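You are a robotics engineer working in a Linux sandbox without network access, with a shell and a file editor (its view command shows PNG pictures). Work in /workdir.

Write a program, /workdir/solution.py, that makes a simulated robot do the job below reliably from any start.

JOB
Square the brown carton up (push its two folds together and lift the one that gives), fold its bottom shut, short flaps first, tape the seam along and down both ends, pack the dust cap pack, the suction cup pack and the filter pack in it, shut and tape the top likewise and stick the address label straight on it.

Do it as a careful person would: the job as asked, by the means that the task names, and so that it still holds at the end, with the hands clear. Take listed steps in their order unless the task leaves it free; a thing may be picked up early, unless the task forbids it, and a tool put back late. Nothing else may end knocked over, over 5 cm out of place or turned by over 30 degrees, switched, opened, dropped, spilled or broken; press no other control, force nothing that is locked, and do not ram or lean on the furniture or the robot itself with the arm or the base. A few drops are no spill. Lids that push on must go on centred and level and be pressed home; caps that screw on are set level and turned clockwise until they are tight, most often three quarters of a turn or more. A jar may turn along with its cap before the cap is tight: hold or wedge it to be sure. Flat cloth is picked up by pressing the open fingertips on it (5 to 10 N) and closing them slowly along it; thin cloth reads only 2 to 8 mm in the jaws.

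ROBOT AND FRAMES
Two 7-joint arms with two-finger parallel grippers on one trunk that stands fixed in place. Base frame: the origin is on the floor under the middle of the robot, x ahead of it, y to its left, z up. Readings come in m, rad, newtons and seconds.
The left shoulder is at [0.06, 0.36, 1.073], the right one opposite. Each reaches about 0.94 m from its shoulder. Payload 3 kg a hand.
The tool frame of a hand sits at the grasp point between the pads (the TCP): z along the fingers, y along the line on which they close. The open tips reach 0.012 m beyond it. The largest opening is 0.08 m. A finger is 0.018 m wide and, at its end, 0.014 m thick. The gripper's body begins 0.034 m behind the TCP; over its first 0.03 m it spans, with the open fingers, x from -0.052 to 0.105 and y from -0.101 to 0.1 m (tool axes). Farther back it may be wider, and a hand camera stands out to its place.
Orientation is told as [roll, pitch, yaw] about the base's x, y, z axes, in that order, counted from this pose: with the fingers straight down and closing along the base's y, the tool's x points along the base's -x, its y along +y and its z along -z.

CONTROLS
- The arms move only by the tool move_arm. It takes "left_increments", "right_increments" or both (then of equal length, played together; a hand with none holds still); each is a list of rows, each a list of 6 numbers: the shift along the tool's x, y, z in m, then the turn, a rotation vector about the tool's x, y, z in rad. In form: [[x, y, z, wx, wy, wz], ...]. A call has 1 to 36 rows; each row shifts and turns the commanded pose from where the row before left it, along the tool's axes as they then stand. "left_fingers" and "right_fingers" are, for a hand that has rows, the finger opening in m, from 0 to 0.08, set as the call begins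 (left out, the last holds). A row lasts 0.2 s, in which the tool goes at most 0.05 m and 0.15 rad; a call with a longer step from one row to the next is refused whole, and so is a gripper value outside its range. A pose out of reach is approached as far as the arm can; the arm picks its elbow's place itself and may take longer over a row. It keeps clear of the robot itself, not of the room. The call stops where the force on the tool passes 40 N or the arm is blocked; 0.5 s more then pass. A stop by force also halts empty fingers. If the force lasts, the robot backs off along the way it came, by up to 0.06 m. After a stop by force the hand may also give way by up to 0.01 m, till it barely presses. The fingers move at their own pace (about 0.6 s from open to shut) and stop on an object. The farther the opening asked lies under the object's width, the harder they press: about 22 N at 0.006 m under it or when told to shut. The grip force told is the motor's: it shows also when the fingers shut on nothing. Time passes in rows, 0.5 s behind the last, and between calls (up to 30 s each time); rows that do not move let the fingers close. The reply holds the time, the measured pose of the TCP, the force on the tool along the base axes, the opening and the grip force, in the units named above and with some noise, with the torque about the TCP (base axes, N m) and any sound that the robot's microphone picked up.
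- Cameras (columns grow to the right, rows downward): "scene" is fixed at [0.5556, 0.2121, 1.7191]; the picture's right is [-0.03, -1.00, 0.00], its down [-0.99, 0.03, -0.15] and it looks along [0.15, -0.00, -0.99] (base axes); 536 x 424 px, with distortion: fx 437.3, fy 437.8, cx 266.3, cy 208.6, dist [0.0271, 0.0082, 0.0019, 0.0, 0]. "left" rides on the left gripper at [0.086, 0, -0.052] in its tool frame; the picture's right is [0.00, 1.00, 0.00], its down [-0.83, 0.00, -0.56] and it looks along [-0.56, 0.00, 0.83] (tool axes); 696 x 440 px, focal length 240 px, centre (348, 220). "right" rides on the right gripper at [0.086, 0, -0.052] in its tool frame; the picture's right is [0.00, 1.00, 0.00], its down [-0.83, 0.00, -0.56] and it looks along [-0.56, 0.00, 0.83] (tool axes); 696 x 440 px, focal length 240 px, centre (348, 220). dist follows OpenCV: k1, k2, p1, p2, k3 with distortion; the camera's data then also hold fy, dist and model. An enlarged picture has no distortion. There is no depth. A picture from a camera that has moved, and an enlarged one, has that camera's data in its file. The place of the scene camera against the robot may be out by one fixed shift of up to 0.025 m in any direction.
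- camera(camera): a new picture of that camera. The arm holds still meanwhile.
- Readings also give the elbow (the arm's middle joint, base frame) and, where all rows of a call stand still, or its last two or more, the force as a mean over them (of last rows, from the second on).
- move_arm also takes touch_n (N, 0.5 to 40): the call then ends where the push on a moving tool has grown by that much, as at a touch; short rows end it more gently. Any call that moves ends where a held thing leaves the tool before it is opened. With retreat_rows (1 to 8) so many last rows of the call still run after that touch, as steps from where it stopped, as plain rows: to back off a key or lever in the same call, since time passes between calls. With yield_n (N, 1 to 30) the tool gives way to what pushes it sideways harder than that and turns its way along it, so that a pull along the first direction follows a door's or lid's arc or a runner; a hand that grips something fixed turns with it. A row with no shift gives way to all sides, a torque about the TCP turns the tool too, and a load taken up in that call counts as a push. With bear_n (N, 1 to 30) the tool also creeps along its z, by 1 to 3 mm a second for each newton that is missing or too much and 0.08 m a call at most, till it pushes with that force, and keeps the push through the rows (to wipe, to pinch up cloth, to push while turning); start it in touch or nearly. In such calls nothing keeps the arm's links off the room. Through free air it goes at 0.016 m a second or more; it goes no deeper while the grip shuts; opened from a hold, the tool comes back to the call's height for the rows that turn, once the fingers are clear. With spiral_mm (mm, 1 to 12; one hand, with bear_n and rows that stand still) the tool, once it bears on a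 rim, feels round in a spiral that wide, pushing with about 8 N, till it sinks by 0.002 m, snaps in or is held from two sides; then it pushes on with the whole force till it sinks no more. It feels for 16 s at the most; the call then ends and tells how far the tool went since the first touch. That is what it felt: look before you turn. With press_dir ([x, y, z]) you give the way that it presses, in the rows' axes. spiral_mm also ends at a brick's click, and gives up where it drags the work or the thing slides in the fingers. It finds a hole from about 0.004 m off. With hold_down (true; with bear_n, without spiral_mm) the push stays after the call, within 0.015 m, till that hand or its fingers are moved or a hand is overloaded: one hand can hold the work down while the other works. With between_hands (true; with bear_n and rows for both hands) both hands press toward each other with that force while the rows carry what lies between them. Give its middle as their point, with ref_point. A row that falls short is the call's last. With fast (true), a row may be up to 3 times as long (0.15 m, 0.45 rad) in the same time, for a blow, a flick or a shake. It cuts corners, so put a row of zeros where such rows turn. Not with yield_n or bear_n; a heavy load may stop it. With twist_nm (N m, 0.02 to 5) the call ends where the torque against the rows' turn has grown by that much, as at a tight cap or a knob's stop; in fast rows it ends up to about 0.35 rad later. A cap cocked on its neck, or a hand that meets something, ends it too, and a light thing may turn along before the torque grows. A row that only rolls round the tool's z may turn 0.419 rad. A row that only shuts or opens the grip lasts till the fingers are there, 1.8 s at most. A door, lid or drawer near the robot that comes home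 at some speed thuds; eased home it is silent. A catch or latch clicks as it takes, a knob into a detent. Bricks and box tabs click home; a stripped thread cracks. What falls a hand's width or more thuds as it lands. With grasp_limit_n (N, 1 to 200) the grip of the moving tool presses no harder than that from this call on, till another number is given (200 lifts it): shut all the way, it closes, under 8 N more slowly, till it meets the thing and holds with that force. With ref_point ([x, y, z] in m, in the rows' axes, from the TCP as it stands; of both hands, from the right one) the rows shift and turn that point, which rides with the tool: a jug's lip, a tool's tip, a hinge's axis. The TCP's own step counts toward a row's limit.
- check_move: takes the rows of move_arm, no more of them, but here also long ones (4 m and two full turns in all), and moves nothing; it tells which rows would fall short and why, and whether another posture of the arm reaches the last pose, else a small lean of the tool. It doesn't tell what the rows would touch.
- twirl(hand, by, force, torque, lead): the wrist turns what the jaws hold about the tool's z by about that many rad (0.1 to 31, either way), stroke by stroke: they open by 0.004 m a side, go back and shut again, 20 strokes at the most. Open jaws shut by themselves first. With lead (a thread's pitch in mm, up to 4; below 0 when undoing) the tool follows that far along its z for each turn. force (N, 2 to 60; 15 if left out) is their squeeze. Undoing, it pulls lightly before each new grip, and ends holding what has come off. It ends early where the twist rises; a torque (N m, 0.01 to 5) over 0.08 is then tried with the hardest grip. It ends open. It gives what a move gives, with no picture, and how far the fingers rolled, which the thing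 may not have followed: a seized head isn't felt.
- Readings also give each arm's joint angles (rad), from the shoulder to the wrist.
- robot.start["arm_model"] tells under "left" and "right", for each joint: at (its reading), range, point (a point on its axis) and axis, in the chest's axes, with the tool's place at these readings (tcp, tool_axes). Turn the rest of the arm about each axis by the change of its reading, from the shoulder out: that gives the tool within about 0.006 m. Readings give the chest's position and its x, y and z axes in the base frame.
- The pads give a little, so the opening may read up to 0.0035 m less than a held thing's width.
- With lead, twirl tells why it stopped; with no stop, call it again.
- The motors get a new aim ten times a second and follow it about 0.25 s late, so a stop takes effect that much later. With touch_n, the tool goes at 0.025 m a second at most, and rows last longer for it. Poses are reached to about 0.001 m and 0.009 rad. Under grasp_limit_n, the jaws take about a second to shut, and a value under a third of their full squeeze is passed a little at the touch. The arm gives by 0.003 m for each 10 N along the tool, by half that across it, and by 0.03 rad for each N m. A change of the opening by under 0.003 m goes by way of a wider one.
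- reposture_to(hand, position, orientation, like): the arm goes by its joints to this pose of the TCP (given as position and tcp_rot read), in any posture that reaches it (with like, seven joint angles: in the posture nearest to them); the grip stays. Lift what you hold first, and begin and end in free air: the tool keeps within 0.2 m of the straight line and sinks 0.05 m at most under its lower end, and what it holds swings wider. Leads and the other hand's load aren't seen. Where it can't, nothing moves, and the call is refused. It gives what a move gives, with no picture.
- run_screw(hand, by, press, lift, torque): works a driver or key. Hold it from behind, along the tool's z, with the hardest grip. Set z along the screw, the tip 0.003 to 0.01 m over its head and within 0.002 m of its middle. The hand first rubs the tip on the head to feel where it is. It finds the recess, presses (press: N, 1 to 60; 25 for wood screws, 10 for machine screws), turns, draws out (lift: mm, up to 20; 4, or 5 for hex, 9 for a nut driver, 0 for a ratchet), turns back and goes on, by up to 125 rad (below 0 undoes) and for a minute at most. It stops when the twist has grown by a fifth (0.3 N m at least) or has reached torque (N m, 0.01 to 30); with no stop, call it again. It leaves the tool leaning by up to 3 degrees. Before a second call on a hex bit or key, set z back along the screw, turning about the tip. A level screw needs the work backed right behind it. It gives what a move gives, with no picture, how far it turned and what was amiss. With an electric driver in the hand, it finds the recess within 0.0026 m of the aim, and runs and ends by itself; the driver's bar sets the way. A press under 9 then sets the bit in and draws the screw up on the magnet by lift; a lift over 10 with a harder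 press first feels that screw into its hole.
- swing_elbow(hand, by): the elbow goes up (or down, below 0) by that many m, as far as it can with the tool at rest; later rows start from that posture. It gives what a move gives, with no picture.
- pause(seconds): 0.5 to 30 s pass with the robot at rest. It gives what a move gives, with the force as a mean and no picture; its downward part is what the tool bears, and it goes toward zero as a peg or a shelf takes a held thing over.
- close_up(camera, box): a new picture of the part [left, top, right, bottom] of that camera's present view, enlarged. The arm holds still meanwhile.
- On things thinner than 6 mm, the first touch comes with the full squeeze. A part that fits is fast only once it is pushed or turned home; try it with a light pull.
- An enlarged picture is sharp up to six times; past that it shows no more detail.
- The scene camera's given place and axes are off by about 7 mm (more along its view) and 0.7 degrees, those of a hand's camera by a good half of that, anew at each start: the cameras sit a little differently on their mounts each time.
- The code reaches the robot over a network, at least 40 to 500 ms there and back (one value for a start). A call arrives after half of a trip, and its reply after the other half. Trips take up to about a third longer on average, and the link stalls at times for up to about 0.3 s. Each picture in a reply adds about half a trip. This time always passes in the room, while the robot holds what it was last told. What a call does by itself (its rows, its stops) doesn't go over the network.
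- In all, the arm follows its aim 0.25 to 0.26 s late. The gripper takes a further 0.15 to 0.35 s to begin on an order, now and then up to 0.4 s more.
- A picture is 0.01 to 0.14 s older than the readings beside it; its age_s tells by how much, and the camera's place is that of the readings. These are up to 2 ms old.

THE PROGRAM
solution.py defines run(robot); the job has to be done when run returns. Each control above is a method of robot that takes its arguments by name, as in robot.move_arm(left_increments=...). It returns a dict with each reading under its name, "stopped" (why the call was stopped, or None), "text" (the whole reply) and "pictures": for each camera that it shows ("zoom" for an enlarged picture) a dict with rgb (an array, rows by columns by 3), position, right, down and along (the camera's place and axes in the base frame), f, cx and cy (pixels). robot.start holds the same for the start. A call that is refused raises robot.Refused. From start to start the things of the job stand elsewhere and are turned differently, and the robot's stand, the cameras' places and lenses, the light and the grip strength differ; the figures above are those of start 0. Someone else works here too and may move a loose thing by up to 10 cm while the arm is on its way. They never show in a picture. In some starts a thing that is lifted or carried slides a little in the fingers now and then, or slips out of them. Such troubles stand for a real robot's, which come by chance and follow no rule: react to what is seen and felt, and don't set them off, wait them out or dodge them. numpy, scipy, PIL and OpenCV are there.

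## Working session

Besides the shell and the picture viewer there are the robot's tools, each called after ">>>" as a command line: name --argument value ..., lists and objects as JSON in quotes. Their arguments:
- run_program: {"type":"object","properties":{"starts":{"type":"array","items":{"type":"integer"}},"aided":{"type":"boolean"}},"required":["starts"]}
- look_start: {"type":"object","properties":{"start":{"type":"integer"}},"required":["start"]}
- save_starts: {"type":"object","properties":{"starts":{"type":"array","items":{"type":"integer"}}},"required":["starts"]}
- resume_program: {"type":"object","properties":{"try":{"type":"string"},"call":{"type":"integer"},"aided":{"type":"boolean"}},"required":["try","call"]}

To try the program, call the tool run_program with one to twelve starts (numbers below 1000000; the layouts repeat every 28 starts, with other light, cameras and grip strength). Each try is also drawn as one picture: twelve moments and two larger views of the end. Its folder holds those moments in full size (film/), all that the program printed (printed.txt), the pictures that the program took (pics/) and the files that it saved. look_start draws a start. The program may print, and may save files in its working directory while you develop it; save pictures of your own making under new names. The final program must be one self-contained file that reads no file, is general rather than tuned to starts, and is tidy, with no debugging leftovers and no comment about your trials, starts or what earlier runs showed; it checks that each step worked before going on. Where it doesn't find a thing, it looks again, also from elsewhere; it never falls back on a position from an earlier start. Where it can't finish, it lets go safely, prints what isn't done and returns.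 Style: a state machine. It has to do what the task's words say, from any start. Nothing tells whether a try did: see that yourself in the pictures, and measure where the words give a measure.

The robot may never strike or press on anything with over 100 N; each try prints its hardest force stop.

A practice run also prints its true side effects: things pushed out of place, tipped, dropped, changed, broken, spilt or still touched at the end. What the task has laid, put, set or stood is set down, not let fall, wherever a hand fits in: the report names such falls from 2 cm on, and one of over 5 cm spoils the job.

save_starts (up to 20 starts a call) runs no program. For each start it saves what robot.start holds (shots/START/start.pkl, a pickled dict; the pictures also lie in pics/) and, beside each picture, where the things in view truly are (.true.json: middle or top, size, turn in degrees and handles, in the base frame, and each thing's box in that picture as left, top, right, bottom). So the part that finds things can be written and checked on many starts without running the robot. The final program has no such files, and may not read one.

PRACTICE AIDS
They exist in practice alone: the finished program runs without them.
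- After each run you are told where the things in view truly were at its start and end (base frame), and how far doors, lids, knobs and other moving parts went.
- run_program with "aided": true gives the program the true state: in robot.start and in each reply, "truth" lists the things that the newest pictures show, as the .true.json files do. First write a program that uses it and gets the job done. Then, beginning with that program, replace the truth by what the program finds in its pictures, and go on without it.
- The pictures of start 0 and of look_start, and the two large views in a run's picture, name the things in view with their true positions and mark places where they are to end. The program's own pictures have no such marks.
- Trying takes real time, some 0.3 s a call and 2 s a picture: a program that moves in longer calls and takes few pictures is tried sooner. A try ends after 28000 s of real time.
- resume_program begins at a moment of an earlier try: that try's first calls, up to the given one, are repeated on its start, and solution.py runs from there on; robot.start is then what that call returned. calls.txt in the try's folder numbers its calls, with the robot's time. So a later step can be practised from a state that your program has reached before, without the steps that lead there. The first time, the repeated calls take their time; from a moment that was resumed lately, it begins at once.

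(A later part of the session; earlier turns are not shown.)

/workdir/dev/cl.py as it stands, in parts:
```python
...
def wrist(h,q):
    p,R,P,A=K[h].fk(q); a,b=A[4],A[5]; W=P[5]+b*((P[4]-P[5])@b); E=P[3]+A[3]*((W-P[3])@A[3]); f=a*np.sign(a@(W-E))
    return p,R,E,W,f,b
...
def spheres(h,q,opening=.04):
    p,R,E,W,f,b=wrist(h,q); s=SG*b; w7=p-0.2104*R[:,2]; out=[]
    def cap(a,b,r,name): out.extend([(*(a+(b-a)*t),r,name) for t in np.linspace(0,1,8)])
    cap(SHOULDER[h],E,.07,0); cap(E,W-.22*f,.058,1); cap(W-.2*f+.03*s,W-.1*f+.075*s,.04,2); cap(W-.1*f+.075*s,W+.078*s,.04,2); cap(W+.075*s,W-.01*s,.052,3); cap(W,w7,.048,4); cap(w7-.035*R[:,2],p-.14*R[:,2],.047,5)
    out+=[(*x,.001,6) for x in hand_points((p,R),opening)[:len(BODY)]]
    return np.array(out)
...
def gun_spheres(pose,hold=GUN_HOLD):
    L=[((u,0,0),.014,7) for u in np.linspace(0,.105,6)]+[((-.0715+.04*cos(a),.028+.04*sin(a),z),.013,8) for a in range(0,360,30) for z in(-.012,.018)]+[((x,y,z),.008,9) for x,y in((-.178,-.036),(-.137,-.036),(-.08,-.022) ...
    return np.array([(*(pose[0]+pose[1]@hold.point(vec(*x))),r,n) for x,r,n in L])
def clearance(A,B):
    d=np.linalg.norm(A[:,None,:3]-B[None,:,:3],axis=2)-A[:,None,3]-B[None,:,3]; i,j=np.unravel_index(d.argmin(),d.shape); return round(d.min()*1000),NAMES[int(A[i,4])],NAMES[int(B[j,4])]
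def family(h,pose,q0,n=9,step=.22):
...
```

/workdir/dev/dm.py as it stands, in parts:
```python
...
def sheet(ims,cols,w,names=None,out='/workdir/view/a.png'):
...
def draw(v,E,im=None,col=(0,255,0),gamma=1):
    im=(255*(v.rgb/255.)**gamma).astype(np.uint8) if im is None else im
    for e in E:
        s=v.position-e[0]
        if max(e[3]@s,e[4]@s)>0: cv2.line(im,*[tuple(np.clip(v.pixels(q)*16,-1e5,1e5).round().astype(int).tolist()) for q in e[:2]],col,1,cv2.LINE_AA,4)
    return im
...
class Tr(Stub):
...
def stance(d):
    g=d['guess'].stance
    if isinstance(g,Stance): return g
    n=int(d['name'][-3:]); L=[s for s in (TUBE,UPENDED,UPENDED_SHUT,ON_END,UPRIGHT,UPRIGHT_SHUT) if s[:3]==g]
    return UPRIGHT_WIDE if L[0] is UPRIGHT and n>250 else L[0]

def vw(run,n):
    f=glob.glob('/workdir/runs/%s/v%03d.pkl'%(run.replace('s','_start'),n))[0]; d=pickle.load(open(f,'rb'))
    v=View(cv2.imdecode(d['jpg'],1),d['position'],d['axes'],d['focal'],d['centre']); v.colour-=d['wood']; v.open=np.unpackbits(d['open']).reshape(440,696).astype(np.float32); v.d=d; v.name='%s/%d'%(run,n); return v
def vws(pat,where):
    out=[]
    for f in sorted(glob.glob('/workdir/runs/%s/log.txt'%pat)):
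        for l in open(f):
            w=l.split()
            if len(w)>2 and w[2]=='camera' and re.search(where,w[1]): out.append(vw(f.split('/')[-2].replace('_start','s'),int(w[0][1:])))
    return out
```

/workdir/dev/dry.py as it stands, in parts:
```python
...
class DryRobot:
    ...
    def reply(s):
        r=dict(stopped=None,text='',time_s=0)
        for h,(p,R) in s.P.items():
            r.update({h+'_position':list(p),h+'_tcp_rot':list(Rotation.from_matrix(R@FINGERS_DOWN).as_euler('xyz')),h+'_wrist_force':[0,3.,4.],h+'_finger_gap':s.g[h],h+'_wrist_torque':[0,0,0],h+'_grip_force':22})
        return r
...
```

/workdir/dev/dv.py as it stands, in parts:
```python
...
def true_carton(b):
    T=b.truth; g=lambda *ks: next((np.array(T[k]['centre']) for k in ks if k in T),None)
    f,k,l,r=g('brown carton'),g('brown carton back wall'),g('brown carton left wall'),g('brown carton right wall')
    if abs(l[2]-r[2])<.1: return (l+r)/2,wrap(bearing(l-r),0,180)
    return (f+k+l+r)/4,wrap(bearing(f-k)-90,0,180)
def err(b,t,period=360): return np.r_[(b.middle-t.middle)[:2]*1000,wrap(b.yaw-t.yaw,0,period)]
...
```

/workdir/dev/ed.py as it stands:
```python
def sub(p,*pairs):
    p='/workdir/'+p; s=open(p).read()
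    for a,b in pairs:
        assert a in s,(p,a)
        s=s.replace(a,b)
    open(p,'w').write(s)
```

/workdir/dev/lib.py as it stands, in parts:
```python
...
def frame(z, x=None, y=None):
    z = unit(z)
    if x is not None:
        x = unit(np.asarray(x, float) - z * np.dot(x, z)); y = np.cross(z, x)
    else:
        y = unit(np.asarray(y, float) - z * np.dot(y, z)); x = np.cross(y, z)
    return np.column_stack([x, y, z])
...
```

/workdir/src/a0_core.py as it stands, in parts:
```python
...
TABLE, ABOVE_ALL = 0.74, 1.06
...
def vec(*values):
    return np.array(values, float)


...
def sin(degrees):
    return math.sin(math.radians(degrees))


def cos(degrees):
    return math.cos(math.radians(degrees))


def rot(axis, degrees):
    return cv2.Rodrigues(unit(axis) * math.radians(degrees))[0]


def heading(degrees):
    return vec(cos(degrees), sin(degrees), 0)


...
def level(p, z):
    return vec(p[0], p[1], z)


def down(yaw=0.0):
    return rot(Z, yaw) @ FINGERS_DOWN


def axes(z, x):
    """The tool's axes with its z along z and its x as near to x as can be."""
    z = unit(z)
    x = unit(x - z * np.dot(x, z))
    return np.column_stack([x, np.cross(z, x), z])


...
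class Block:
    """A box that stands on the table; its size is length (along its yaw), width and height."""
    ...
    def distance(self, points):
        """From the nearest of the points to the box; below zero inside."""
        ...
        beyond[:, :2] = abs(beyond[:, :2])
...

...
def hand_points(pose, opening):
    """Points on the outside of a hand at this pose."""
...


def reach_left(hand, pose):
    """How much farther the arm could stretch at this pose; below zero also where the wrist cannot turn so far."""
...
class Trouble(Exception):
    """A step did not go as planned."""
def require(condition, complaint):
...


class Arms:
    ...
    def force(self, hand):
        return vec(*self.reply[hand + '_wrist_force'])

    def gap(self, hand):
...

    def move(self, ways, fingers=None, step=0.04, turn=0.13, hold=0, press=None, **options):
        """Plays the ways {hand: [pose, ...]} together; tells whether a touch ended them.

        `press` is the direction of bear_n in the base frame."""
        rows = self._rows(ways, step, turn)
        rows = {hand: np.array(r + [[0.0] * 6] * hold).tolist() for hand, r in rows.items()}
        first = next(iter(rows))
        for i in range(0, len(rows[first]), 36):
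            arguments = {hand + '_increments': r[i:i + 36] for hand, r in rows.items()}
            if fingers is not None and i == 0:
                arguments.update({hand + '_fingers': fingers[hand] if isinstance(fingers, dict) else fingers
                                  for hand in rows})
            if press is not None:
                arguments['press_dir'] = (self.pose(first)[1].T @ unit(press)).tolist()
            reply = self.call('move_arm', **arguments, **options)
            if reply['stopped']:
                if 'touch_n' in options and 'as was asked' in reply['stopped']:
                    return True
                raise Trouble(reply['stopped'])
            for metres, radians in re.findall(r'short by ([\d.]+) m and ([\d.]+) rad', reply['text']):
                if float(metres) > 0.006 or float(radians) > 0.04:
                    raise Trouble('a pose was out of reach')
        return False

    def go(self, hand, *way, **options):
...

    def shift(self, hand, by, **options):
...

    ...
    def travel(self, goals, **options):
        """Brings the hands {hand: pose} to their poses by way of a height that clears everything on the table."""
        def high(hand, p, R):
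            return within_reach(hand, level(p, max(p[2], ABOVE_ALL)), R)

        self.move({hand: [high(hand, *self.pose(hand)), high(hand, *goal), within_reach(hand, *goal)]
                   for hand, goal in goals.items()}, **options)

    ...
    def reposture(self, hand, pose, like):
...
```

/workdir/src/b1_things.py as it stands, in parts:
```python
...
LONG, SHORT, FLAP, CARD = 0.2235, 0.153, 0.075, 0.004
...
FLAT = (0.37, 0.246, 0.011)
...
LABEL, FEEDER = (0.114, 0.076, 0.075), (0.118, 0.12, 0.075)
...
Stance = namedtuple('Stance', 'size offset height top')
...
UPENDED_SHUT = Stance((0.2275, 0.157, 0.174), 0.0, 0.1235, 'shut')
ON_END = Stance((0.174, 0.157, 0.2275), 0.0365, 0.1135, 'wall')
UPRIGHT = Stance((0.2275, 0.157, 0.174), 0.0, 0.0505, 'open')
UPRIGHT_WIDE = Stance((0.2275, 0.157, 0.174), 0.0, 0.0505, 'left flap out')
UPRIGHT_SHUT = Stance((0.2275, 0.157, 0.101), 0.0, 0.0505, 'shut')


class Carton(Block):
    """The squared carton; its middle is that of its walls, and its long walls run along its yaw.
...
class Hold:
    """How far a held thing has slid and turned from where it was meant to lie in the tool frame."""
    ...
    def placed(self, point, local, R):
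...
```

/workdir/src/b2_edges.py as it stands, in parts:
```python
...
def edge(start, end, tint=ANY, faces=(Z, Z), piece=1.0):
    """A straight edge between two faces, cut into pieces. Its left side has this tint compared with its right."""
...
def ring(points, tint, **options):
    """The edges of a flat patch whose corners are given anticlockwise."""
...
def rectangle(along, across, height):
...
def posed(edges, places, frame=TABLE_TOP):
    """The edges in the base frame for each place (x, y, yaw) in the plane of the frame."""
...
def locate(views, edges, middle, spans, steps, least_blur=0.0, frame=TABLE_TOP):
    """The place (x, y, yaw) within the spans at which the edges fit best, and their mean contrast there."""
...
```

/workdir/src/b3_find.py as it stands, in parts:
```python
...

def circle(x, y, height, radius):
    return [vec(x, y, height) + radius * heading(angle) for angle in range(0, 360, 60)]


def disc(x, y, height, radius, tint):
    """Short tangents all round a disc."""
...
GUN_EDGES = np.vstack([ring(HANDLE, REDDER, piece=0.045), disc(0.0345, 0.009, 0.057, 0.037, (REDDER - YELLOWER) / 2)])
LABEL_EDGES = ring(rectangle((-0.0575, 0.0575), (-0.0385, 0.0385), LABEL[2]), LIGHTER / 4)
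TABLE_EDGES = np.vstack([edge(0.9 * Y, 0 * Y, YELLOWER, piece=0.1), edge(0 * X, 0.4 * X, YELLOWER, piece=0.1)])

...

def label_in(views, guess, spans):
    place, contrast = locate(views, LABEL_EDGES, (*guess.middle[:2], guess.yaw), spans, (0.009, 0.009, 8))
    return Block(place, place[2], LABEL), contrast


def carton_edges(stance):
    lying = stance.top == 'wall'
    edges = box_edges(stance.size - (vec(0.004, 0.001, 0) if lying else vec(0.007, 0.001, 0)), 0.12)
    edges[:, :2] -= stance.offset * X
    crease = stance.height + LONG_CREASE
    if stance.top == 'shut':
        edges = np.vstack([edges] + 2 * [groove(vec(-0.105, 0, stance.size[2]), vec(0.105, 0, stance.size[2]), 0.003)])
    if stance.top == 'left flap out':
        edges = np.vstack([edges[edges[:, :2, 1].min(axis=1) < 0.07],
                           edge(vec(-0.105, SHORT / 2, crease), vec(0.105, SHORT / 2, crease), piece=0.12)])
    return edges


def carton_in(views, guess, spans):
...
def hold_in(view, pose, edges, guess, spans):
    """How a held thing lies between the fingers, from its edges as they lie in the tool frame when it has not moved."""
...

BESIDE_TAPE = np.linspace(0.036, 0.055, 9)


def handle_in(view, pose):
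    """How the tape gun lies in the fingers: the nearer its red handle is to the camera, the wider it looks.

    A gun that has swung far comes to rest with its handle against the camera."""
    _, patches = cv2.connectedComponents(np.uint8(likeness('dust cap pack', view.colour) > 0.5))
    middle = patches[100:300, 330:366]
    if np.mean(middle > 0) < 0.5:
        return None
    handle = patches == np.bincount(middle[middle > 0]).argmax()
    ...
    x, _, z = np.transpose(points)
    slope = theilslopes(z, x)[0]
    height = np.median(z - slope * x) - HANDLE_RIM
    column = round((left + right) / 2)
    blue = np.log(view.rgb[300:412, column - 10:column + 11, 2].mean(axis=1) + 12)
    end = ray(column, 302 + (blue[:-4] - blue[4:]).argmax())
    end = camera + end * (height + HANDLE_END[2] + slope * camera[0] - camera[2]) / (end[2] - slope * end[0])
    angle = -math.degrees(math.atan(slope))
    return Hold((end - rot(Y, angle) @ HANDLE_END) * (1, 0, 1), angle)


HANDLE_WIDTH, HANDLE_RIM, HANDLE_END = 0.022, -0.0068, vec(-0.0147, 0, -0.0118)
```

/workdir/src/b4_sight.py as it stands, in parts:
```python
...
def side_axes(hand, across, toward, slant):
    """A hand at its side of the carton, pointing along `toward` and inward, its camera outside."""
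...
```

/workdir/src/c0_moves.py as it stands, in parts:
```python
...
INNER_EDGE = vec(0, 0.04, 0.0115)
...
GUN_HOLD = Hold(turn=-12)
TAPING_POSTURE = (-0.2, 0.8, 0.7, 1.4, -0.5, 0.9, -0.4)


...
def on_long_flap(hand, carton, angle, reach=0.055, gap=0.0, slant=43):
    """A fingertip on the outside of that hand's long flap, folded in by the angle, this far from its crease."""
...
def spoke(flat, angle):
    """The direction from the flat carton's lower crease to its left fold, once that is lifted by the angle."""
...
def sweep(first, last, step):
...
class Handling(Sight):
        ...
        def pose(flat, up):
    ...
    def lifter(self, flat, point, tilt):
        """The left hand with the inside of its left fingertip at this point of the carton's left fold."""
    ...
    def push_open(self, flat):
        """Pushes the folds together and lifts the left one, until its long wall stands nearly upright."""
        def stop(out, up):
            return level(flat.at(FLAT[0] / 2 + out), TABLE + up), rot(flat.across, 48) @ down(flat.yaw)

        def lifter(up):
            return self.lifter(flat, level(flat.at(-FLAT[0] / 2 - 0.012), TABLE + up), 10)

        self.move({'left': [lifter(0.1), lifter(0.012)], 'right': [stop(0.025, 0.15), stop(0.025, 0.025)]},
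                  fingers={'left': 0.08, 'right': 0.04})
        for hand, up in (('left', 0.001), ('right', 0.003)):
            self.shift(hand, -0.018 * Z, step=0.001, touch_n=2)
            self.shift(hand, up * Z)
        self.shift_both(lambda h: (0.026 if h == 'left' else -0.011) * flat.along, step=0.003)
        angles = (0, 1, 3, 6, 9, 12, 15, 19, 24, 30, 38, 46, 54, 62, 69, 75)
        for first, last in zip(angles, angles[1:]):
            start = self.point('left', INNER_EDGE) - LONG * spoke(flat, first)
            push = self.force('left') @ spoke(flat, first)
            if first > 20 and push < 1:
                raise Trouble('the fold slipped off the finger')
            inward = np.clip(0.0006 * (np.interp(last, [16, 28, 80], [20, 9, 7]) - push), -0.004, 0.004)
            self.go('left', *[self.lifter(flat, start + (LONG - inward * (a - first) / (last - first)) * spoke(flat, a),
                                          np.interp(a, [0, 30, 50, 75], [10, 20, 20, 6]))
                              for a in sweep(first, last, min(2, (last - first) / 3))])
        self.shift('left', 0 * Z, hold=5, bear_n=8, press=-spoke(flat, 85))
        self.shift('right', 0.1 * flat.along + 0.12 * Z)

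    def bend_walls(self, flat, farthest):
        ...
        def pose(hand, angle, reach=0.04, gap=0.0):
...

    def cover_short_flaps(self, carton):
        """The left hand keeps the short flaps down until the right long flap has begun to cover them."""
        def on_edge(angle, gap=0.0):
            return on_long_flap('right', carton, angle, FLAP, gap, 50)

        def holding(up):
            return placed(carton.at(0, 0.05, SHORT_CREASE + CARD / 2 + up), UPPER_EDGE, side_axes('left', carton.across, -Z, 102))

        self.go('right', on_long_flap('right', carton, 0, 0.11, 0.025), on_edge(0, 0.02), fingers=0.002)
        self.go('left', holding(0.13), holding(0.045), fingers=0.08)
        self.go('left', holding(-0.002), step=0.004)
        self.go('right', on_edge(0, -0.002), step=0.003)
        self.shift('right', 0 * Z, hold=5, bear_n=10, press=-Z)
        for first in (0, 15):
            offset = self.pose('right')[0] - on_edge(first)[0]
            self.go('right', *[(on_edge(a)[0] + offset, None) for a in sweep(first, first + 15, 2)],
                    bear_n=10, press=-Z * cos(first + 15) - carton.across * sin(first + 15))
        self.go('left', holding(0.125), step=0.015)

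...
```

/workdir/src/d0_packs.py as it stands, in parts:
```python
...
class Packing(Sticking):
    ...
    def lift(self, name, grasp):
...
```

```bash
cd /workdir/dev; cat > /tmp/lab.py <<'E'
import sys; sys.path.insert(0,'/workdir/dev')
from cl import *
from dm import *
for spot in (vec(.625,.19,0),vec(.675,.15,0),vec(.675,.23,0)):
  C=Carton(spot,32,UPRIGHT_SHUT); top,side=LONG_CREASE+CARD/2,-0.028
  def lowered(angle,pitch,up=0):
    point=C.at(0.057-0.072*cos(angle),side,top+.002+.072*sin(angle)+up)
    return placed(point,vec(0,0,.043),axes(C.along*cos(pitch)-Z*sin(pitch),-C.across))
  Rp=hand_points(lowered(0,52),.012)
  print(spot)
  for d in (0,-20,-35,-50,-70,-90):
    o=[]
    for sl in (56,62,68):
        R=side_axes('left',rot(Z,d)@C.across,-Z,sl); P=placed(C.at(.035,side+.005,top),LOWER_EDGE,R)
        L=hand_points(P,.002)
        o.append('sl%d hands %2d cart %3d reach %3d'%(sl,1000*np.linalg.norm(L[:,None]-Rp,axis=2).min(),1000*C.hull.distance(L[:len(BODY)]),1000*reach_left('left',P)))
    print(d,*o,sep=' | ')
E=ring([(0.038,0,-0.012),(-0.038,0,-0.012),(-0.038,0,0.102),(0.038,0,0.102)],LIGHTER/2,piece=0.04,faces=(Y,-Y))
for r,n in (('080s3',409),('080s5',464),('080s6',461)):
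    v=vw(r,n)
    for e in (E,E[:,[1,0,2,3,4]]):
        h,c=hold_in(v,v.d['poses']['right'],e,Hold(),(0.016,0.016,24)); print(r,h.slide.round(4),round(h.angle,1),round(c,2))
E
python3 /tmp/lab.py
```

```text
[0.625 0.19  0.   ]
0 | sl56 hands  4 cart   4 reach 242 | sl62 hands  5 cart  13 reach 232 | sl68 hands  4 cart  24 reach 220
-20 | sl56 hands 12 cart   2 reach 213 | sl62 hands  7 cart  13 reach 208 | sl68 hands  4 cart  24 reach 201
-35 | sl56 hands 11 cart   2 reach 185 | sl62 hands 11 cart  13 reach 185 | sl68 hands  6 cart  24 reach 184
-50 | sl56 hands 12 cart   2 reach 155 | sl62 hands 13 cart  13 reach 160 | sl68 hands  6 cart  24 reach 164
-70 | sl56 hands 16 cart  14 reach 115 | sl62 hands 10 cart  18 reach 127 | sl68 hands  7 cart  26 reach 138
-90 | sl56 hands 21 cart  26 reach  80 | sl62 hands 12 cart  29 reach  98 | sl68 hands  8 cart  34 reach 116
[0.675 0.15  0.   ]
0 | sl56 hands  4 cart   4 reach 185 | sl62 hands  5 cart  13 reach 175 | sl68 hands  4 cart  24 reach 163
-20 | sl56 hands 12 cart   2 reach 158 | sl62 hands  7 cart  13 reach 152 | sl68 hands  4 cart  24 reach 144
-35 | sl56 hands 11 cart   2 reach 131 | sl62 hands 11 cart  13 reach 130 | sl68 hands  6 cart  24 reach 127
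-50 | sl56 hands 12 cart   2 reach 101 | sl62 hands 13 cart  13 reach 105 | sl68 hands  6 cart  24 reach 108
-70 | sl56 hands 16 cart  14 reach  60 | sl62 hands 10 cart  18 reach  71 | sl68 hands  7 cart  26 reach  82
-90 | sl56 hands 21 cart  26 reach  24 | sl62 hands 12 cart  29 reach  42 | sl68 hands  8 cart  34 reach  59
[0.675 0.23  0.   ]
0 | sl56 hands  4 cart   4 reach 198 | sl62 hands  5 cart  13 reach 188 | sl68 hands  4 cart  24 reach 178
-20 | sl56 hands 12 cart   2 reach 167 | sl62 hands  7 cart  13 reach 162 | sl68 hands  4 cart  24 reach 157
-35 | sl56 hands 11 cart   2 reach 138 | sl62 hands 11 cart  13 reach 139 | sl68 hands  6 cart  24 reach 139
-50 | sl56 hands 12 cart   2 reach 107 | sl62 hands 13 cart  13 reach 114 | sl68 hands  6 cart  24 reach 119
-70 | sl56 hands 16 cart  14 reach  68 | sl62 hands 10 cart  18 reach  81 | sl68 hands  7 cart  26 reach  94
-90 | sl56 hands 21 cart  26 reach  34 | sl62 hands 12 cart  29 reach  53 | sl68 hands  8 cart  34 reach  72
080s3 [-0.016  0.    -0.   ] 2.4 0.12
080s3 [-0.003  0.     0.007] 0.9 0.38
080s5 [-0.015  0.    -0.005] 2.1 0.14
080s5 [-0.003  0.     0.003] 1.0 0.33
080s6 [ 0.011  0.    -0.003] -1.9 0.16
080s6 [-0.001  0.     0.004] -0.2 0.36
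```

```bash
cd /workdir; grep -A1 "FIT.*carton_in" runs/080_start0/log.txt | grep FIT | sed -n 4,14p | cut -c1-170; grep -o "{.*}" runs/080_start0/log.txt | tail -2;  grep "FIT.*carton_in" runs/080_start8/log.txt | sed -n 4,10p | cut -c1-170; grep "look_at camera" runs/080_start0/log.txt | sed -n 8,10p;  grep "look_at camera" runs/080_start8/log.txt | sed -n 7,10p
```

```text
FIT #154 carton_in  1 [0.627 0.2  ] 32.4 [0.26] cpu 1.0 guess [2. 9. 0.] shut 0.174 skew 2.5 err [-1.   1.2  0.3]
FIT #202 carton_in  2 [0.636 0.132] -1.1 [0.14] cpu 2.3 guess [  9. -68. -33.] shut 0.174 skew -1.4 err [-209.7  -94.8    7.1]
FIT #205 carton_in  2 [0.635 0.25 ] -2.0 [0.2] cpu 11.9 guess [  8.  50. -34.] shut 0.174 skew -2.4 err [-210.1   23.     6.2]
FIT #208 carton_in  2 [0.64  0.348] -27.4 [0.13] cpu 3.5 guess [  5.  98. -25.] shut 0.174 skew -3.8 err [-205.3  120.7  -19.2]
FIT #211 carton_in  2 [0.635 0.25 ] -2.1 [0.2] cpu 7.0 guess [ 0. -0. -0.] shut 0.174 skew -2.4 err [-210.1   23.     6.2]
FIT #214 carton_in  2 [0.639 0.345] -29.9 [0.13] cpu 3.4 guess [  4.  95. -28.] shut 0.174 skew -6.4 err [-206.5  117.5  -21.7]
FIT #217 carton_in  2 [0.635 0.251] -2.3 [0.2] cpu 6.9 guess [-1.  1. -0.] shut 0.174 skew -2.6 err [-210.7   23.8    6. ]
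FIT #220 carton_in  2 [0.639 0.345] -30.0 [0.13] cpu 2.3 guess [  5.  94. -28.] shut 0.174 skew -6.4 err [-206.   118.   -21.7]
FIT #223 carton_in  2 [0.636 0.25 ] -2.4 [0.2] cpu 9.3 guess [ 1. -1. -0.] shut 0.174 skew -2.6 err [-209.8   23.2    5.8]
FIT #227 carton_in  2 [0.635 0.245] 0.3 [0.13] cpu 2.3 guess [  8.  45. -32.] shut 0.174 skew -0.0 err [-210.6   18.2    8.5]
FIT #230 carton_in  2 [0.635 0.25 ] -1.9 [0.2] cpu 7.1 guess [  8.  50. -34.] shut 0.174 skew -2.6 err [-210.4   23.2    6.4]
{bbf=90 btf=-2 fbf=90 lbf=90 lw=88 rbf=90}
{bbf=90 fbf=90 lbf=90 lw=88 rbf=90}
FIT #153 carton_in  2 [0.648 0.167] 37.8 [0.17] cpu 3.3 guess [-28.  15.   6.] shut 0.174 skew 1.9 err [-0.2  4.2  0.1]
FIT #156 carton_in  2 [0.65  0.164] 39.8 [0.14] cpu 9.7 guess [-26.  12.   8.] shut 0.174 skew 3.0 err [1.5 1.3 2.1]
FIT #159 carton_in  2 [0.649 0.164] 38.5 [0.17] cpu 2.8 guess [-1. -0. -1.] shut 0.174 skew 2.6 err [0.5 1.1 0.7]
FIT #162 carton_in  2 [0.65  0.164] 40.0 [0.15] cpu 7.4 guess [ 0. -0.  0.] shut 0.174 skew 3.3 err [1.5 1.2 2.3]
FIT #165 carton_in  2 [0.649 0.163] 38.4 [0.18] cpu 2.7 guess [-1. -1. -2.] shut 0.174 skew 3.1 err [0.2 0.6 0.6]
FIT #177 carton_in  2 [0.678 0.148] 35.3 [0.17] cpu 3.3 guess [ 2. -1.  3.] shut 0.174 skew 3.8 err [12.8 -3.4  6.9]
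FIT #180 carton_in  2 [0.673 0.151] 30.9 [0.16] cpu 6.7 guess [-3.  2. -1.] shut 0.174 skew 4.8 err [-3.1  1.8 -0.9]
#201 find_carton>track>look_at camera
#202 find_carton>track>look_at camera
#207 find_carton>track>look_at camera
#152 find_carton>track>look_at camera
#153 find_carton>track>look_at camera
#158 find_carton>track>look_at camera
#159 find_carton>track>look_at camera
```

```bash
cd /workdir/dev; cat > /tmp/fam.py <<'E'
import sys; sys.path.insert(0,'/workdir/dev')
from cl import *
for spot,st in ((vec(.625,.19,0),UPENDED),(vec(.675,.15,0),UPENDED),(vec(.625,.19,0),UPRIGHT)):
  C=Carton(spot,32,st); print(spot,st.height)
  for nm,P in (('above',on_long_flap('right',C,0,0.11,0.025)),('seam',(lambda P:(P[0]+.012*C.across,P[1]))(on_long_flap('right',C,90,0.06,0,43)))):
    for q in family('right',P,[0.6,0.96,0.09,1.13,0.91,0.82,-1.61],n=6,step=.25):
        p,R,E,W,f,b=wrist('right',q); o=''
        if nm=='seam':
            A=spheres('right',q)
            for al,le in ((-.097,-10),(-.085,-5)):
                G=GUN_HOLD.placed(C.at(al,0,.0625),ROLLER,rot(C.across,le)@axes(-C.across,Z)); o+=str(clearance(A,gun_spheres(G)))
        print(nm,q.round(2),E.round(3),o)
E
python3 /tmp/fam.py | cut -c1-170
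```

```text
[0.625 0.19  0.   ] 0.1235
above [ 0.98  1.05 -1.    1.07  1.66  1.44 -1.69] [ 0.282 -0.152  1.191] 
above [ 0.92  0.98 -0.83  1.07  1.52  1.37 -1.69] [ 0.286 -0.164  1.203] 
above [ 0.84  0.92 -0.66  1.07  1.38  1.3  -1.68] [ 0.291 -0.176  1.212] 
above [ 0.76  0.88 -0.48  1.08  1.25  1.23 -1.67] [ 0.297 -0.189  1.219] 
above [ 0.66  0.85 -0.31  1.08  1.12  1.17 -1.65] [ 0.303 -0.202  1.224] 
above [ 0.56  0.83 -0.13  1.09  0.99  1.11 -1.62] [ 0.309 -0.216  1.227] 
above [ 0.46  0.82  0.04  1.1   0.86  1.06 -1.59] [ 0.316 -0.229  1.228] 
above [ 0.36  0.83  0.22  1.11  0.73  1.01 -1.55] [ 0.323 -0.243  1.227] 
above [ 0.26  0.85  0.38  1.12  0.59  0.97 -1.5 ] [ 0.33  -0.257  1.225] 
above [ 0.16  0.88  0.55  1.14  0.44  0.94 -1.44] [ 0.338 -0.271  1.219] 
above [ 0.08  0.93  0.7   1.14  0.28  0.91 -1.38] [ 0.346 -0.285  1.212] 
above [ 0.    0.99  0.84  1.15  0.12  0.89 -1.31] [ 0.354 -0.298  1.202] 
above [-0.06  1.06  0.98  1.15 -0.05  0.89 -1.23] [ 0.361 -0.31   1.189] 
seam [ 1.12  1.15 -0.91  1.12  1.74  1.25 -1.73] [ 0.254 -0.111  1.155] (-8, 'link5', 'gunhandle')(-7, 'link5', 'gunhandle')
seam [ 1.05  1.08 -0.75  1.12  1.6   1.17 -1.74] [ 0.263 -0.122  1.168] (-1, 'link5', 'gunhandle')(0, 'link5', 'gunhandle')
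seam [ 0.96  1.03 -0.58  1.12  1.46  1.09 -1.73] [ 0.272 -0.135  1.177] (6, 'link5', 'gunhandle')(5, 'link5', 'gunhandle')
seam [ 0.88  0.99 -0.41  1.12  1.33  1.02 -1.72] [ 0.281 -0.147  1.185] (14, 'link5', 'gunhandle')(12, 'link5', 'gunhandle')
seam [ 0.78  0.96 -0.24  1.13  1.19  0.95 -1.7 ] [ 0.29  -0.16   1.189] (21, 'link5', 'gunhandle')(15, 'hand', 'gunfront')
seam [ 0.68  0.94 -0.07  1.14  1.05  0.89 -1.67] [ 0.3   -0.173  1.192] (24, 'hand', 'gunfront')(15, 'hand', 'gunfront')
seam [ 0.58  0.94  0.09  1.15  0.91  0.83 -1.64] [ 0.309 -0.187  1.193] (24, 'hand', 'gunfront')(15, 'hand', 'gunfront')
seam [ 0.48  0.95  0.25  1.16  0.76  0.78 -1.59] [ 0.319 -0.201  1.192] (24, 'hand', 'gunfront')(15, 'hand', 'gunfront')
seam [ 0.39  0.97  0.4   1.18  0.61  0.74 -1.53] [ 0.329 -0.215  1.188] (24, 'hand', 'gunfront')(15, 'hand', 'gunfront')
seam [ 0.3   1.01  0.55  1.19  0.45  0.7  -1.47] [ 0.338 -0.229  1.182] (24, 'hand', 'gunfront')(14, 'disc', 'gunfront')
seam [ 0.22  1.05  0.68  1.2   0.28  0.67 -1.39] [ 0.347 -0.242  1.173] (24, 'hand', 'gunfront')(11, 'disc', 'gunfront')
seam [ 0.15  1.11  0.8   1.21  0.1   0.66 -1.3 ] [ 0.356 -0.255  1.162] (22, 'disc', 'gunfront')(8, 'disc', 'gunfront')
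seam [ 0.09  1.17  0.92  1.21 -0.08  0.66 -1.21] [ 0.364 -0.267  1.149] (20, 'disc', 'gunfront')(8, 'disc', 'gunfront')
[0.675 0.15  0.   ] 0.1235
above [ 0.76  1.2  -1.02  0.75  1.74  1.52 -1.61] [ 0.333 -0.199  1.149] 
above [ 0.71  1.14 -0.85  0.75  1.58  1.46 -1.62] [ 0.335 -0.204  1.155] 
above [ 0.66  1.1  -0.68  0.75  1.43  1.41 -1.61] [ 0.337 -0.211  1.161] 
above [ 0.6   1.06 -0.5   0.76  1.28  1.36 -1.6 ] [ 0.339 -0.217  1.165] 
above [ 0.53  1.03 -0.33  0.77  1.12  1.31 -1.59] [ 0.341 -0.225  1.169] 
above [ 0.46  1.01 -0.15  0.78  0.97  1.26 -1.57] [ 0.344 -0.232  1.172] 
above [ 0.39  1.    0.03  0.79  0.82  1.21 -1.54] [ 0.347 -0.241  1.173] 
above [ 0.31  1.01  0.2   0.8   0.67  1.17 -1.51] [ 0.35  -0.25   1.174] 
above [ 0.23  1.02  0.37  0.81  0.52  1.14 -1.47] [ 0.354 -0.259  1.172] 
above [ 0.16  1.05  0.54  0.82  0.36  1.11 -1.42] [ 0.358 -0.269  1.169] 
above [ 0.09  1.09  0.7   0.83  0.19  1.1  -1.37] [ 0.363 -0.278  1.164] 
above [ 0.04  1.14  0.86  0.83  0.03  1.09 -1.32] [ 0.367 -0.286  1.157] 
above [-0.01  1.2   1.02  0.83 -0.15  1.09 -1.26] [ 0.371 -0.293  1.147] 
seam [ 0.96  1.24 -0.95  0.94  1.77  1.33 -1.7 ] [ 0.294 -0.14   1.129] (-14, 'link5', 'gunhandle')(-10, 'link5', 'gunhandle')
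seam [ 0.91  1.18 -0.78  0.94  1.62  1.26 -1.71] [ 0.3   -0.149  1.139] (-8, 'link5', 'gunhandle')(-5, 'link5', 'gunhandle')
seam [ 0.84  1.13 -0.61  0.94  1.47  1.19 -1.71] [ 0.305 -0.158  1.147] (-1, 'link5', 'gunhandle')(0, 'link5', 'gunhandle')
seam [ 0.76  1.09 -0.44  0.94  1.32  1.13 -1.7 ] [ 0.311 -0.168  1.153] (5, 'link5', 'gunhandle')(6, 'link5', 'gunhandle')
seam [ 0.68  1.06 -0.27  0.95  1.18  1.06 -1.68] [ 0.318 -0.179  1.158] (12, 'link5', 'gunhandle')(11, 'link5', 'gunhandle')
seam [ 0.6   1.04 -0.1   0.96  1.03  1.01 -1.66] [ 0.324 -0.19   1.161] (18, 'link5', 'gunhandle')(15, 'hand', 'gunfront')
seam [ 0.51  1.04  0.07  0.97  0.88  0.95 -1.62] [ 0.331 -0.202  1.163] (24, 'link5', 'gunhandle')(15, 'hand', 'gunfront')
seam [ 0.43  1.05  0.23  0.98  0.72  0.91 -1.58] [ 0.338 -0.214  1.161] (24, 'hand', 'gunfront')(15, 'hand', 'gunfront')
seam [ 0.34  1.07  0.39  1.    0.56  0.87 -1.53] [ 0.345 -0.226  1.159] (24, 'hand', 'gunfront')(15, 'hand', 'gunfront')
seam [ 0.26  1.1   0.54  1.01  0.4   0.83 -1.47] [ 0.352 -0.238  1.154] (24, 'hand', 'gunfront')(15, 'disc', 'gunfront')
seam [ 0.19  1.14  0.68  1.02  0.23  0.81 -1.4 ] [ 0.359 -0.25   1.146] (24, 'hand', 'gunfront')(11, 'disc', 'gunfront')
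seam [ 0.12  1.2   0.82  1.02  0.05  0.8  -1.33] [ 0.365 -0.261  1.136] (24, 'disc', 'gunfront')(9, 'disc', 'gunfront')
seam [ 0.07  1.26  0.95  1.02 -0.13  0.8  -1.26] [ 0.37  -0.271  1.124] (21, 'disc', 'gunfront')(8, 'disc', 'gunfront')
[0.625 0.19  0.   ] 0.0505
above [ 0.98  1.13 -0.95  1.11  1.71  1.38 -1.78] [ 0.285 -0.143  1.166] 
above [ 0.92  1.06 -0.79  1.11  1.57  1.3  -1.78] [ 0.291 -0.155  1.178] 
above [ 0.84  1.   -0.62  1.11  1.43  1.23 -1.78] [ 0.297 -0.168  1.188] 
above [ 0.75  0.95 -0.45  1.11  1.3   1.16 -1.76] [ 0.304 -0.181  1.195] 
above [ 0.66  0.92 -0.28  1.12  1.16  1.09 -1.74] [ 0.311 -0.195  1.201] 
above [ 0.56  0.91 -0.11  1.13  1.03  1.03 -1.72] [ 0.318 -0.209  1.204] 
above [ 0.46  0.9   0.06  1.14  0.89  0.98 -1.68] [ 0.326 -0.224  1.205] 
above [ 0.35  0.91  0.23  1.15  0.75  0.93 -1.64] [ 0.333 -0.239  1.204] 
above [ 0.26  0.93  0.39  1.16  0.61  0.88 -1.59] [ 0.341 -0.254  1.2  ] 
above [ 0.17  0.97  0.54  1.17  0.45  0.84 -1.53] [ 0.349 -0.269  1.195] 
above [ 0.08  1.01  0.69  1.18  0.29  0.82 -1.46] [ 0.356 -0.283  1.186] 
above [ 0.01  1.07  0.82  1.19  0.12  0.8  -1.38] [ 0.364 -0.297  1.175] 
above [-0.05  1.14  0.95  1.19 -0.06  0.8  -1.3 ] [ 0.37  -0.31   1.161] 
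seam [ 1.09  1.27 -0.87  1.07  1.81  1.2  -1.79] [ 0.264 -0.109  1.117] (-9, 'link5', 'gunhandle')(-7, 'link5', 'gunhandle')
seam [ 1.02  1.2  -0.71  1.07  1.67  1.12 -1.8 ] [ 0.273 -0.119  1.129] (-1, 'link5', 'gunhandle')(-2, 'link5', 'gunhandle')
seam [ 0.94  1.15 -0.54  1.07  1.52  1.04 -1.8 ] [ 0.282 -0.13   1.138] (8, 'link5', 'gunhandle')(5, 'link5', 'gunhandle')
seam [ 0.85  1.11 -0.38  1.07  1.38  0.97 -1.79] [ 0.292 -0.142  1.145] (16, 'link5', 'gunhandle')(11, 'link5', 'gunhandle')
seam [ 0.76  1.08 -0.21  1.08  1.24  0.9  -1.78] [ 0.301 -0.154  1.15 ] (24, 'hand', 'gunfront')(15, 'hand', 'gunfront')
seam [ 0.67  1.07 -0.05  1.09  1.09  0.84 -1.75] [ 0.311 -0.167  1.152] (24, 'hand', 'gunfront')(15, 'hand', 'gunfront')
seam [ 0.58  1.07  0.11  1.1   0.94  0.78 -1.71] [ 0.32  -0.18   1.153] (24, 'hand', 'gunfront')(15, 'hand', 'gunfront')
seam [ 0.48  1.08  0.27  1.11  0.78  0.72 -1.67] [ 0.33  -0.193  1.151] (24, 'hand', 'gunfront')(15, 'hand', 'gunfront')
seam [ 0.4   1.11  0.41  1.13  0.62  0.68 -1.61] [ 0.339 -0.207  1.147] (24, 'hand', 'gunfront')(15, 'hand', 'gunfront')
seam [ 0.32  1.14  0.55  1.14  0.45  0.64 -1.54] [ 0.347 -0.221  1.141] (24, 'hand', 'gunfront')(15, 'hand', 'gunfront')
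seam [ 0.24  1.19  0.67  1.15  0.27  0.62 -1.46] [ 0.355 -0.234  1.132] (24, 'hand', 'gunfront')(14, 'disc', 'gunfront')
seam [ 0.18  1.24  0.79  1.16  0.08  0.6  -1.37] [ 0.362 -0.247  1.121] (24, 'hand', 'gunfront')(10, 'disc', 'gunfront')
seam [ 0.12  1.3   0.9   1.16 -0.1   0.6  -1.28] [ 0.368 -0.258  1.108] (21, 'disc', 'gunfront')(8, 'disc', 'gunfront')
```

```bash
cd /workdir; grep -H "FIT.*carton_in  1 " runs/080*/log.txt | cut -c5-150; cat > /tmp/ov.py <<'E'
import sys; sys.path.insert(0,'/workdir/dev')
from dm import *
ims=[];names=[]
for r in ('080s3','080s5','080s6'):
    for l in open('/workdir/runs/%s/log.txt'%r.replace('s','_start')):
        if re.match(r'FIT #\d+ carton_in  1 .*0.101',l):
            v=vw(r,int(l.split()[1][1:])); g=v.d['carton']; c,k=carton_in([v],g,NEAR); t=Carton(*true_carton(Tr(v.d)),g.stance)
            im=draw(v,posed(carton_edges(c.stance),np.array([[*c.middle[:2],c.yaw]]))[0]); 
            ims+=[im[60:400,120:580],(v.rgb*(0.4+0.6*v.open[...,None]))[60:400,120:580]]; names+=[v.name]*2; print(err(c,t),c.skew,err(g,t))
sheet(ims[0::2]+ims[1::2],3,460,names[0::2]*2)
E
python3 /tmp/ov.py
```

```text
/080_start0/log.txt:FIT #154 carton_in  1 [0.627 0.2  ] 32.4 [0.26] cpu 1.0 guess [2. 9. 0.] shut 0.174 skew 2.5 err [-1.   1.2  0.3]
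/080_start3/log.txt:FIT #146 carton_in  1 [0.625 0.201] 32.7 [0.31] cpu 1.7 guess [2. 8. 2.] shut 0.174 skew 2.4 err [-2.5 -0.4 -0.4]
/080_start3/log.txt:FIT #343 carton_in  1 [0.619 0.193] 31.6 [0.34] cpu 1.4 guess [-5.  1. -1.] shut 0.101 skew -1.8 err [-4.6 -0.1 -0.6]
/080_start5/log.txt:FIT #172 carton_in  1 [0.679 0.159] 31.5 [0.34] cpu 0.9 guess [3. 9. 0.] shut 0.174 skew 2.3 err [-1.8  0.8  0.4]
/080_start5/log.txt:FIT #397 carton_in  1 [0.67  0.162] 32.0 [0.38] cpu 1.6 guess [-7.  7.  2.] shut 0.101 skew -1.6 err [-4.9  3.7 -1.7]
/080_start6/log.txt:FIT #147 carton_in  1 [0.632 0.208] 31.5 [0.35] cpu 1.9 guess [ 8. 17. -1.] shut 0.174 skew 3.1 err [-2.2  1.8 -0. ]
/080_start6/log.txt:FIT #391 carton_in  1 [0.612 0.206] 31.9 [0.42] cpu 0.7 guess [-9. 10.  0.] shut 0.101 skew -2.5 err [-3.6  7.6 -2.9]
[-4.64  -0.058 -0.607] -1.8488770723342896 [ 0.756 -1.523  0.437]
[-4.886  3.694 -1.667] -1.6182106733322144 [ 1.919 -2.893 -3.168]
[-3.602  7.642 -2.911] -2.45381623506546 [ 5.816 -2.134 -3.202]
```

View /workdir/view/a.png

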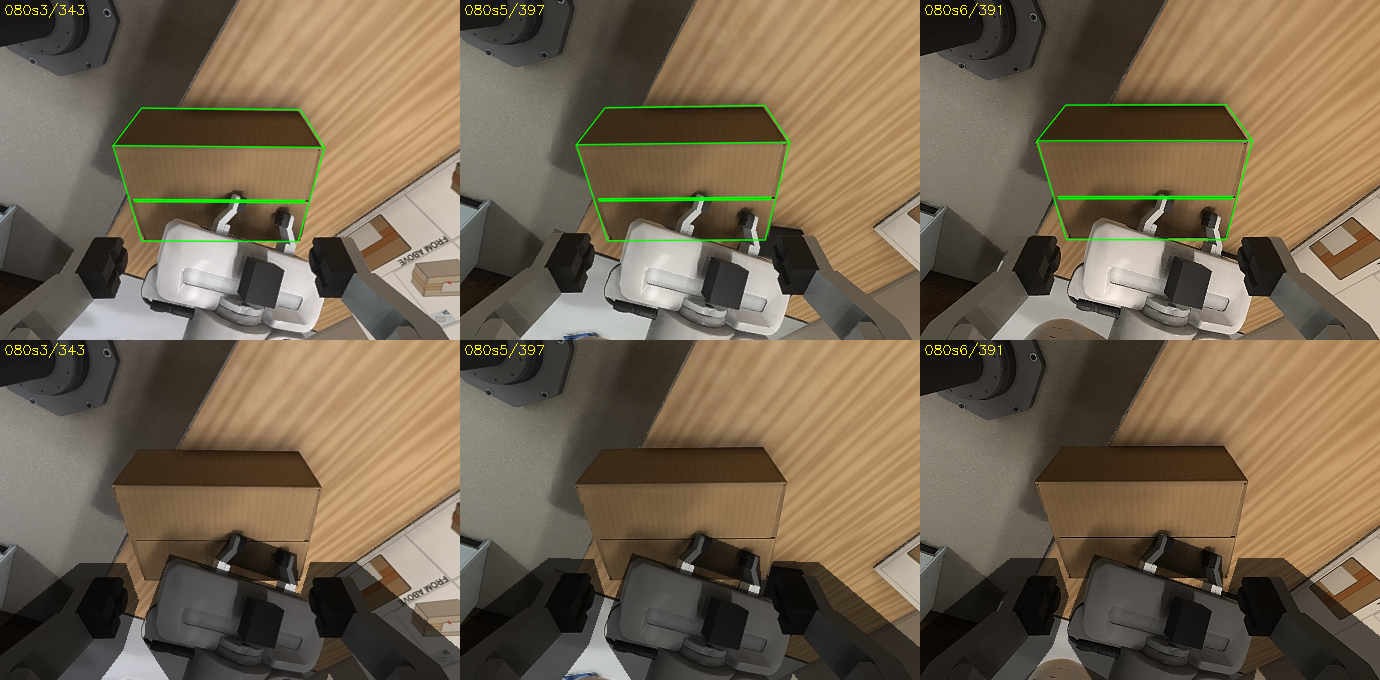

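```bash
cd /workdir; cp -r src /workdir/dev/src_080; cat dev/ed.py; cat > /tmp/e1.py <<'E'
import sys; sys.path.insert(0,'/workdir/dev')
from ed import sub
sub('/workdir/src/a0_core.py',
("""        return vec(*self.reply[hand + '_wrist_force'])
""","""        return vec(*self.reply.get(hand + '_mean force', self.reply[hand + '_wrist_force']))
"""),
("hold=0, press=None, **options):","hold=0, press=None, slack=0.006, **options):"),
("""        `press` is the direction of bear_n in the base frame.\"\"\"""","""        `press` is the direction of bear_n in the base frame; `slack` is how far short of a pose the arm may stay.\"\"\""""),
("""                if float(metres) > 0.006 or float(radians) > 0.04:
                    raise Trouble('a pose was out of reach')
""","""                require(float(metres) < slack and float(radians) < 7 * slack, 'a pose was out of reach')
"""),
("for hand, goal in goals.items()}, **options)","for hand, goal in goals.items()}, slack=0.03, **options)"),
)
sub('/workdir/src/b1_things.py',
("""ON_END = ""","""UPENDED_AJAR = Stance((0.2275, 0.157, 0.174), 0.0, 0.1235, 'ajar')
ON_END = """),
("""UPRIGHT_SHUT = Stance((0.2275, 0.157, 0.101), 0.0, 0.0505, 'shut')
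""","""UPRIGHT_SHUT = Stance((0.2275, 0.157, 0.101), 0.0, 0.0505, 'shut')
UPRIGHT_AJAR = Stance((0.2275, 0.157, 0.101), 0.0, 0.0505, 'ajar')
"""))
sub('/workdir/src/b3_find.py',
("""def circle(x, y, height, radius):
    return [vec(x, y, height) + radius * heading(angle) for angle in range(0, 360, 60)]


""",""),
("""TABLE_EDGES = ""","""HELD_LABEL_EDGES = ring([(0.038, 0, 0.106), (-0.038, 0, 0.106), (-0.038, 0, -0.008), (0.038, 0, -0.008)], LIGHTER / 2,
                        piece=0.04, faces=(Y, -Y))
HANDLE_WIDTH, HANDLE_RIM, HANDLE_END = 0.022, -0.0068, vec(-0.0147, 0, -0.0118)
BESIDE_TAPE = np.linspace(0.036, 0.055, 9)
TABLE_EDGES = """),
("""BESIDE_TAPE = np.linspace(0.036, 0.055, 9)


def handle_in""","""def handle_in"""),
("""

HANDLE_WIDTH, HANDLE_RIM, HANDLE_END = 0.022, -0.0068, vec(-0.0147, 0, -0.0118)
""","") if False else ("""    return Hold((end - rot(Y, angle) @ HANDLE_END) * (1, 0, 1), angle)


HANDLE_WIDTH, HANDLE_RIM, HANDLE_END = 0.022, -0.0068, vec(-0.0147, 0, -0.0118)
""","""    return Hold((end - rot(Y, angle) @ HANDLE_END) * (1, 0, 1), angle)
"""),
("""    if stance.top == 'left flap out':
""","""    if stance.top == 'ajar':
        for side in (-1, 1):
            hinge, tip = vec(0, side * SHORT / 2, crease), vec(0, side * (SHORT / 2 - FLAP * sin(45)), crease + FLAP * cos(45))
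            rim = [hinge - 0.11 * X, tip - 0.11 * X, tip + 0.11 * X, hinge + 0.11 * X]
            edges = np.vstack([edges] + [edge(a, b, piece=0.12) for a, b in zip(rim, rim[1:])])
    if stance.top == 'left flap out':
"""),
("""def label_in(views, guess, spans):
    place, contrast = locate(views, LABEL_EDGES, (*guess.middle[:2], guess.yaw), spans, (0.009, 0.009, 8))
    return Block(place, place[2], LABEL), contrast
""","""def label_in(views, guess, spans):
    \"\"\"The label, lying level at the height of the guess.\"\"\"
    edges = ring(rectangle((-0.0575, 0.0575), (-0.0385, 0.0385), guess.size[2]), LIGHTER / 4)
    place, contrast = locate(views, edges, (*guess.middle[:2], guess.yaw), spans, (0.009, 0.009, 8))
    return Block(place, place[2], guess.size), contrast
"""),
("""LABEL_EDGES = ring(rectangle((-0.0575, 0.0575), (-0.0385, 0.0385), LABEL[2]), LIGHTER / 4)
""",""),
)
sub('/workdir/src/c0_moves.py',
("""TAPING_POSTURE = (-0.2, 0.8, 0.7, 1.4, -0.5, 0.9, -0.4)
""","""
# Joint angles in which the arms leave each other room while the left one tapes and the right one holds the seam.
POSTURE = {'left': (-0.2, 0.8, 0.7, 1.4, -0.5, 0.9, -0.4), 'right': (0.35, 0.9, 0.3, 1.0, 0.65, 1.0, -1.52)}
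"""),
("""        self.go('right', on_long_flap('right', carton, 0, 0.11, 0.025), on_edge(0, 0.02), fingers=0.002)
""","""        self.take_seam_posture(carton)
        self.go('right', on_long_flap('right', carton, 0, 0.11, 0.025), on_edge(0, 0.02))
"""),
("""        self.go('right', on_edge(0, -0.002), step=0.003)
        self.shift('right', 0 * Z, hold=5, bear_n=10, press=-Z)
        for first in (0, 15):
            offset = self.pose('right')[0] - on_edge(first)[0]
""","""        self.go('right', on_edge(0, -0.005), step=0.003)
        self.shift('right', 0 * Z, hold=5, bear_n=10, press=-Z)
        for first in (3, 17):
            offset = self.pose('right')[0] - on_edge(first)[0]
            require(offset[2] > -0.006, 'the long flap slipped off the finger')
"""),
("for a in sweep(first, first + 15, 2)],\n                    bear_n=10, press=-Z * cos(first + 15) - carton.across * sin(first + 15))",
 "for a in sweep(first, first + 14, 2)],\n                    bear_n=10, press=-Z * cos(first + 14) - carton.across * sin(first + 14))"),
("""    def cover_short_flaps(self, carton):
""","""    def take_seam_posture(self, carton):
        above = on_long_flap('right', carton, 0, 0.15, 0.025)
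        self.go('right', (level(self.pose('right')[0], above[0][2]), None), above, fingers=0.002)
        self.reposture('right', above, POSTURE['right'])

    def cover_short_flaps(self, carton):
"""),
("""            start = self.point('left', INNER_EDGE) - LONG * spoke(flat, first)
            push = self.force('left') @ spoke(flat, first)
            if first > 20 and push < 1:
                raise Trouble('the fold slipped off the finger')
            inward = np.clip(0.0006 * (np.interp(last, [16, 28, 80], [20, 9, 7]) - push), -0.004, 0.004)
            self.go('left', *[self.lifter(flat, start + (LONG - inward * (a - first) / (last - first)) * spoke(flat, a),
                                          np.interp(a, [0, 30, 50, 75], [10, 20, 20, 6]))
                              for a in sweep(first, last, min(2, (last - first) / 3))])
""","""            try:
                lift(first, last)
            except Trouble:
                self.shift('left', 0 * Z, hold=4, bear_n=6, press=-spoke(flat, last))
                lift(min(last - 1, math.degrees(math.asin((self.point('left', INNER_EDGE)[2] - TABLE - 0.012) / LONG))), last)
"""),
("""        self.move({'left': [lifter(0.1), lifter(0.012)],""","""        def lift(first, last):
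            start = self.point('left', INNER_EDGE) - LONG * spoke(flat, first)
            push = self.force('left') @ spoke(flat, first)
            require(first < 20 or push > 1, 'the fold slipped off the finger')
            inward = np.clip(0.0006 * (np.interp(last, [16, 28, 80], [20, 9, 7]) - push), -0.004, 0.004)
            self.go('left', *[self.lifter(flat, start + (LONG - inward * (a - first) / (last - first)) * spoke(flat, a),
                                          np.interp(a, [0, 30, 50, 75], [10, 20, 20, 6]))
                              for a in sweep(first, last, min(2, (last - first) / 3))])

        self.move({'left': [lifter(0.1), lifter(0.012)],"""),
("""        self.shift('right', 0.1 * flat.along + 0.12 * Z)
""","""        self.go('right', *[(self.pose('right')[0] + out * flat.along + up * Z, None) for out, up in ((0.025, 0.005), (0.1, 0.12))])
"""),
)
E
python3 /tmp/e1.py; grep -n "mean force" -r runs/080_start3/calls.txt | head -2; python3 - <<'E'
import sys; sys.path.insert(0,'/workdir/dev')
from dv import *
R=rot(X,-10); 
flat=Block((.635,.29),-90,FLAT)
for z,tilt in ((.764,10),(.928,20),(.954,16),(.978,6)):
    print(z,(z+ (rot(flat.across,-tilt)@down(0)@INNER_EDGE)[2])-TABLE)
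E
```

```text
def sub(p,*pairs):
    p='/workdir/'+p; s=open(p).read()
    for a,b in pairs:
        assert a in s,(p,a)
        s=s.replace(a,b)
    open(p,'w').write(s)
0.764 0.005728783733682463
0.928 0.16351272912793535
0.954 0.19191999626402934
0.978 0.22238185967255875Traceback (most recent call last):
  File "/tmp/e1.py", line 3, in <module>
    sub('/workdir/src/a0_core.py',
    ~~~^^^^^^^^^^^^^^^^^^^^^^^^^^^
    ("""        return vec(*self.reply[hand + '_wrist_force'])
    ^^^^^^^^^^^^^^^^^^^^^^^^^^^^^^^^^^^^^^^^^^^^^^^^^^^^^^^^^^
    ...<8 lines>...
    ("for hand, goal in goals.items()}, **options)","for hand, goal in goals.items()}, slack=0.03, **options)"),
    ^^^^^^^^^^^^^^^^^^^^^^^^^^^^^^^^^^^^^^^^^^^^^^^^^^^^^^^^^^^^^^^^^^^^^^^^^^^^^^^^^^^^^^^^^^^^^^^^^^^^^^^^^^^^
    )
    ^
  File "/workdir/dev/ed.py", line 2, in sub
    p='/workdir/'+p; s=open(p).read()
                       ~~~~^^^
FileNotFoundError: [Errno 2] No such file or directory: '/workdir//workdir/src/a0_core.py'
```

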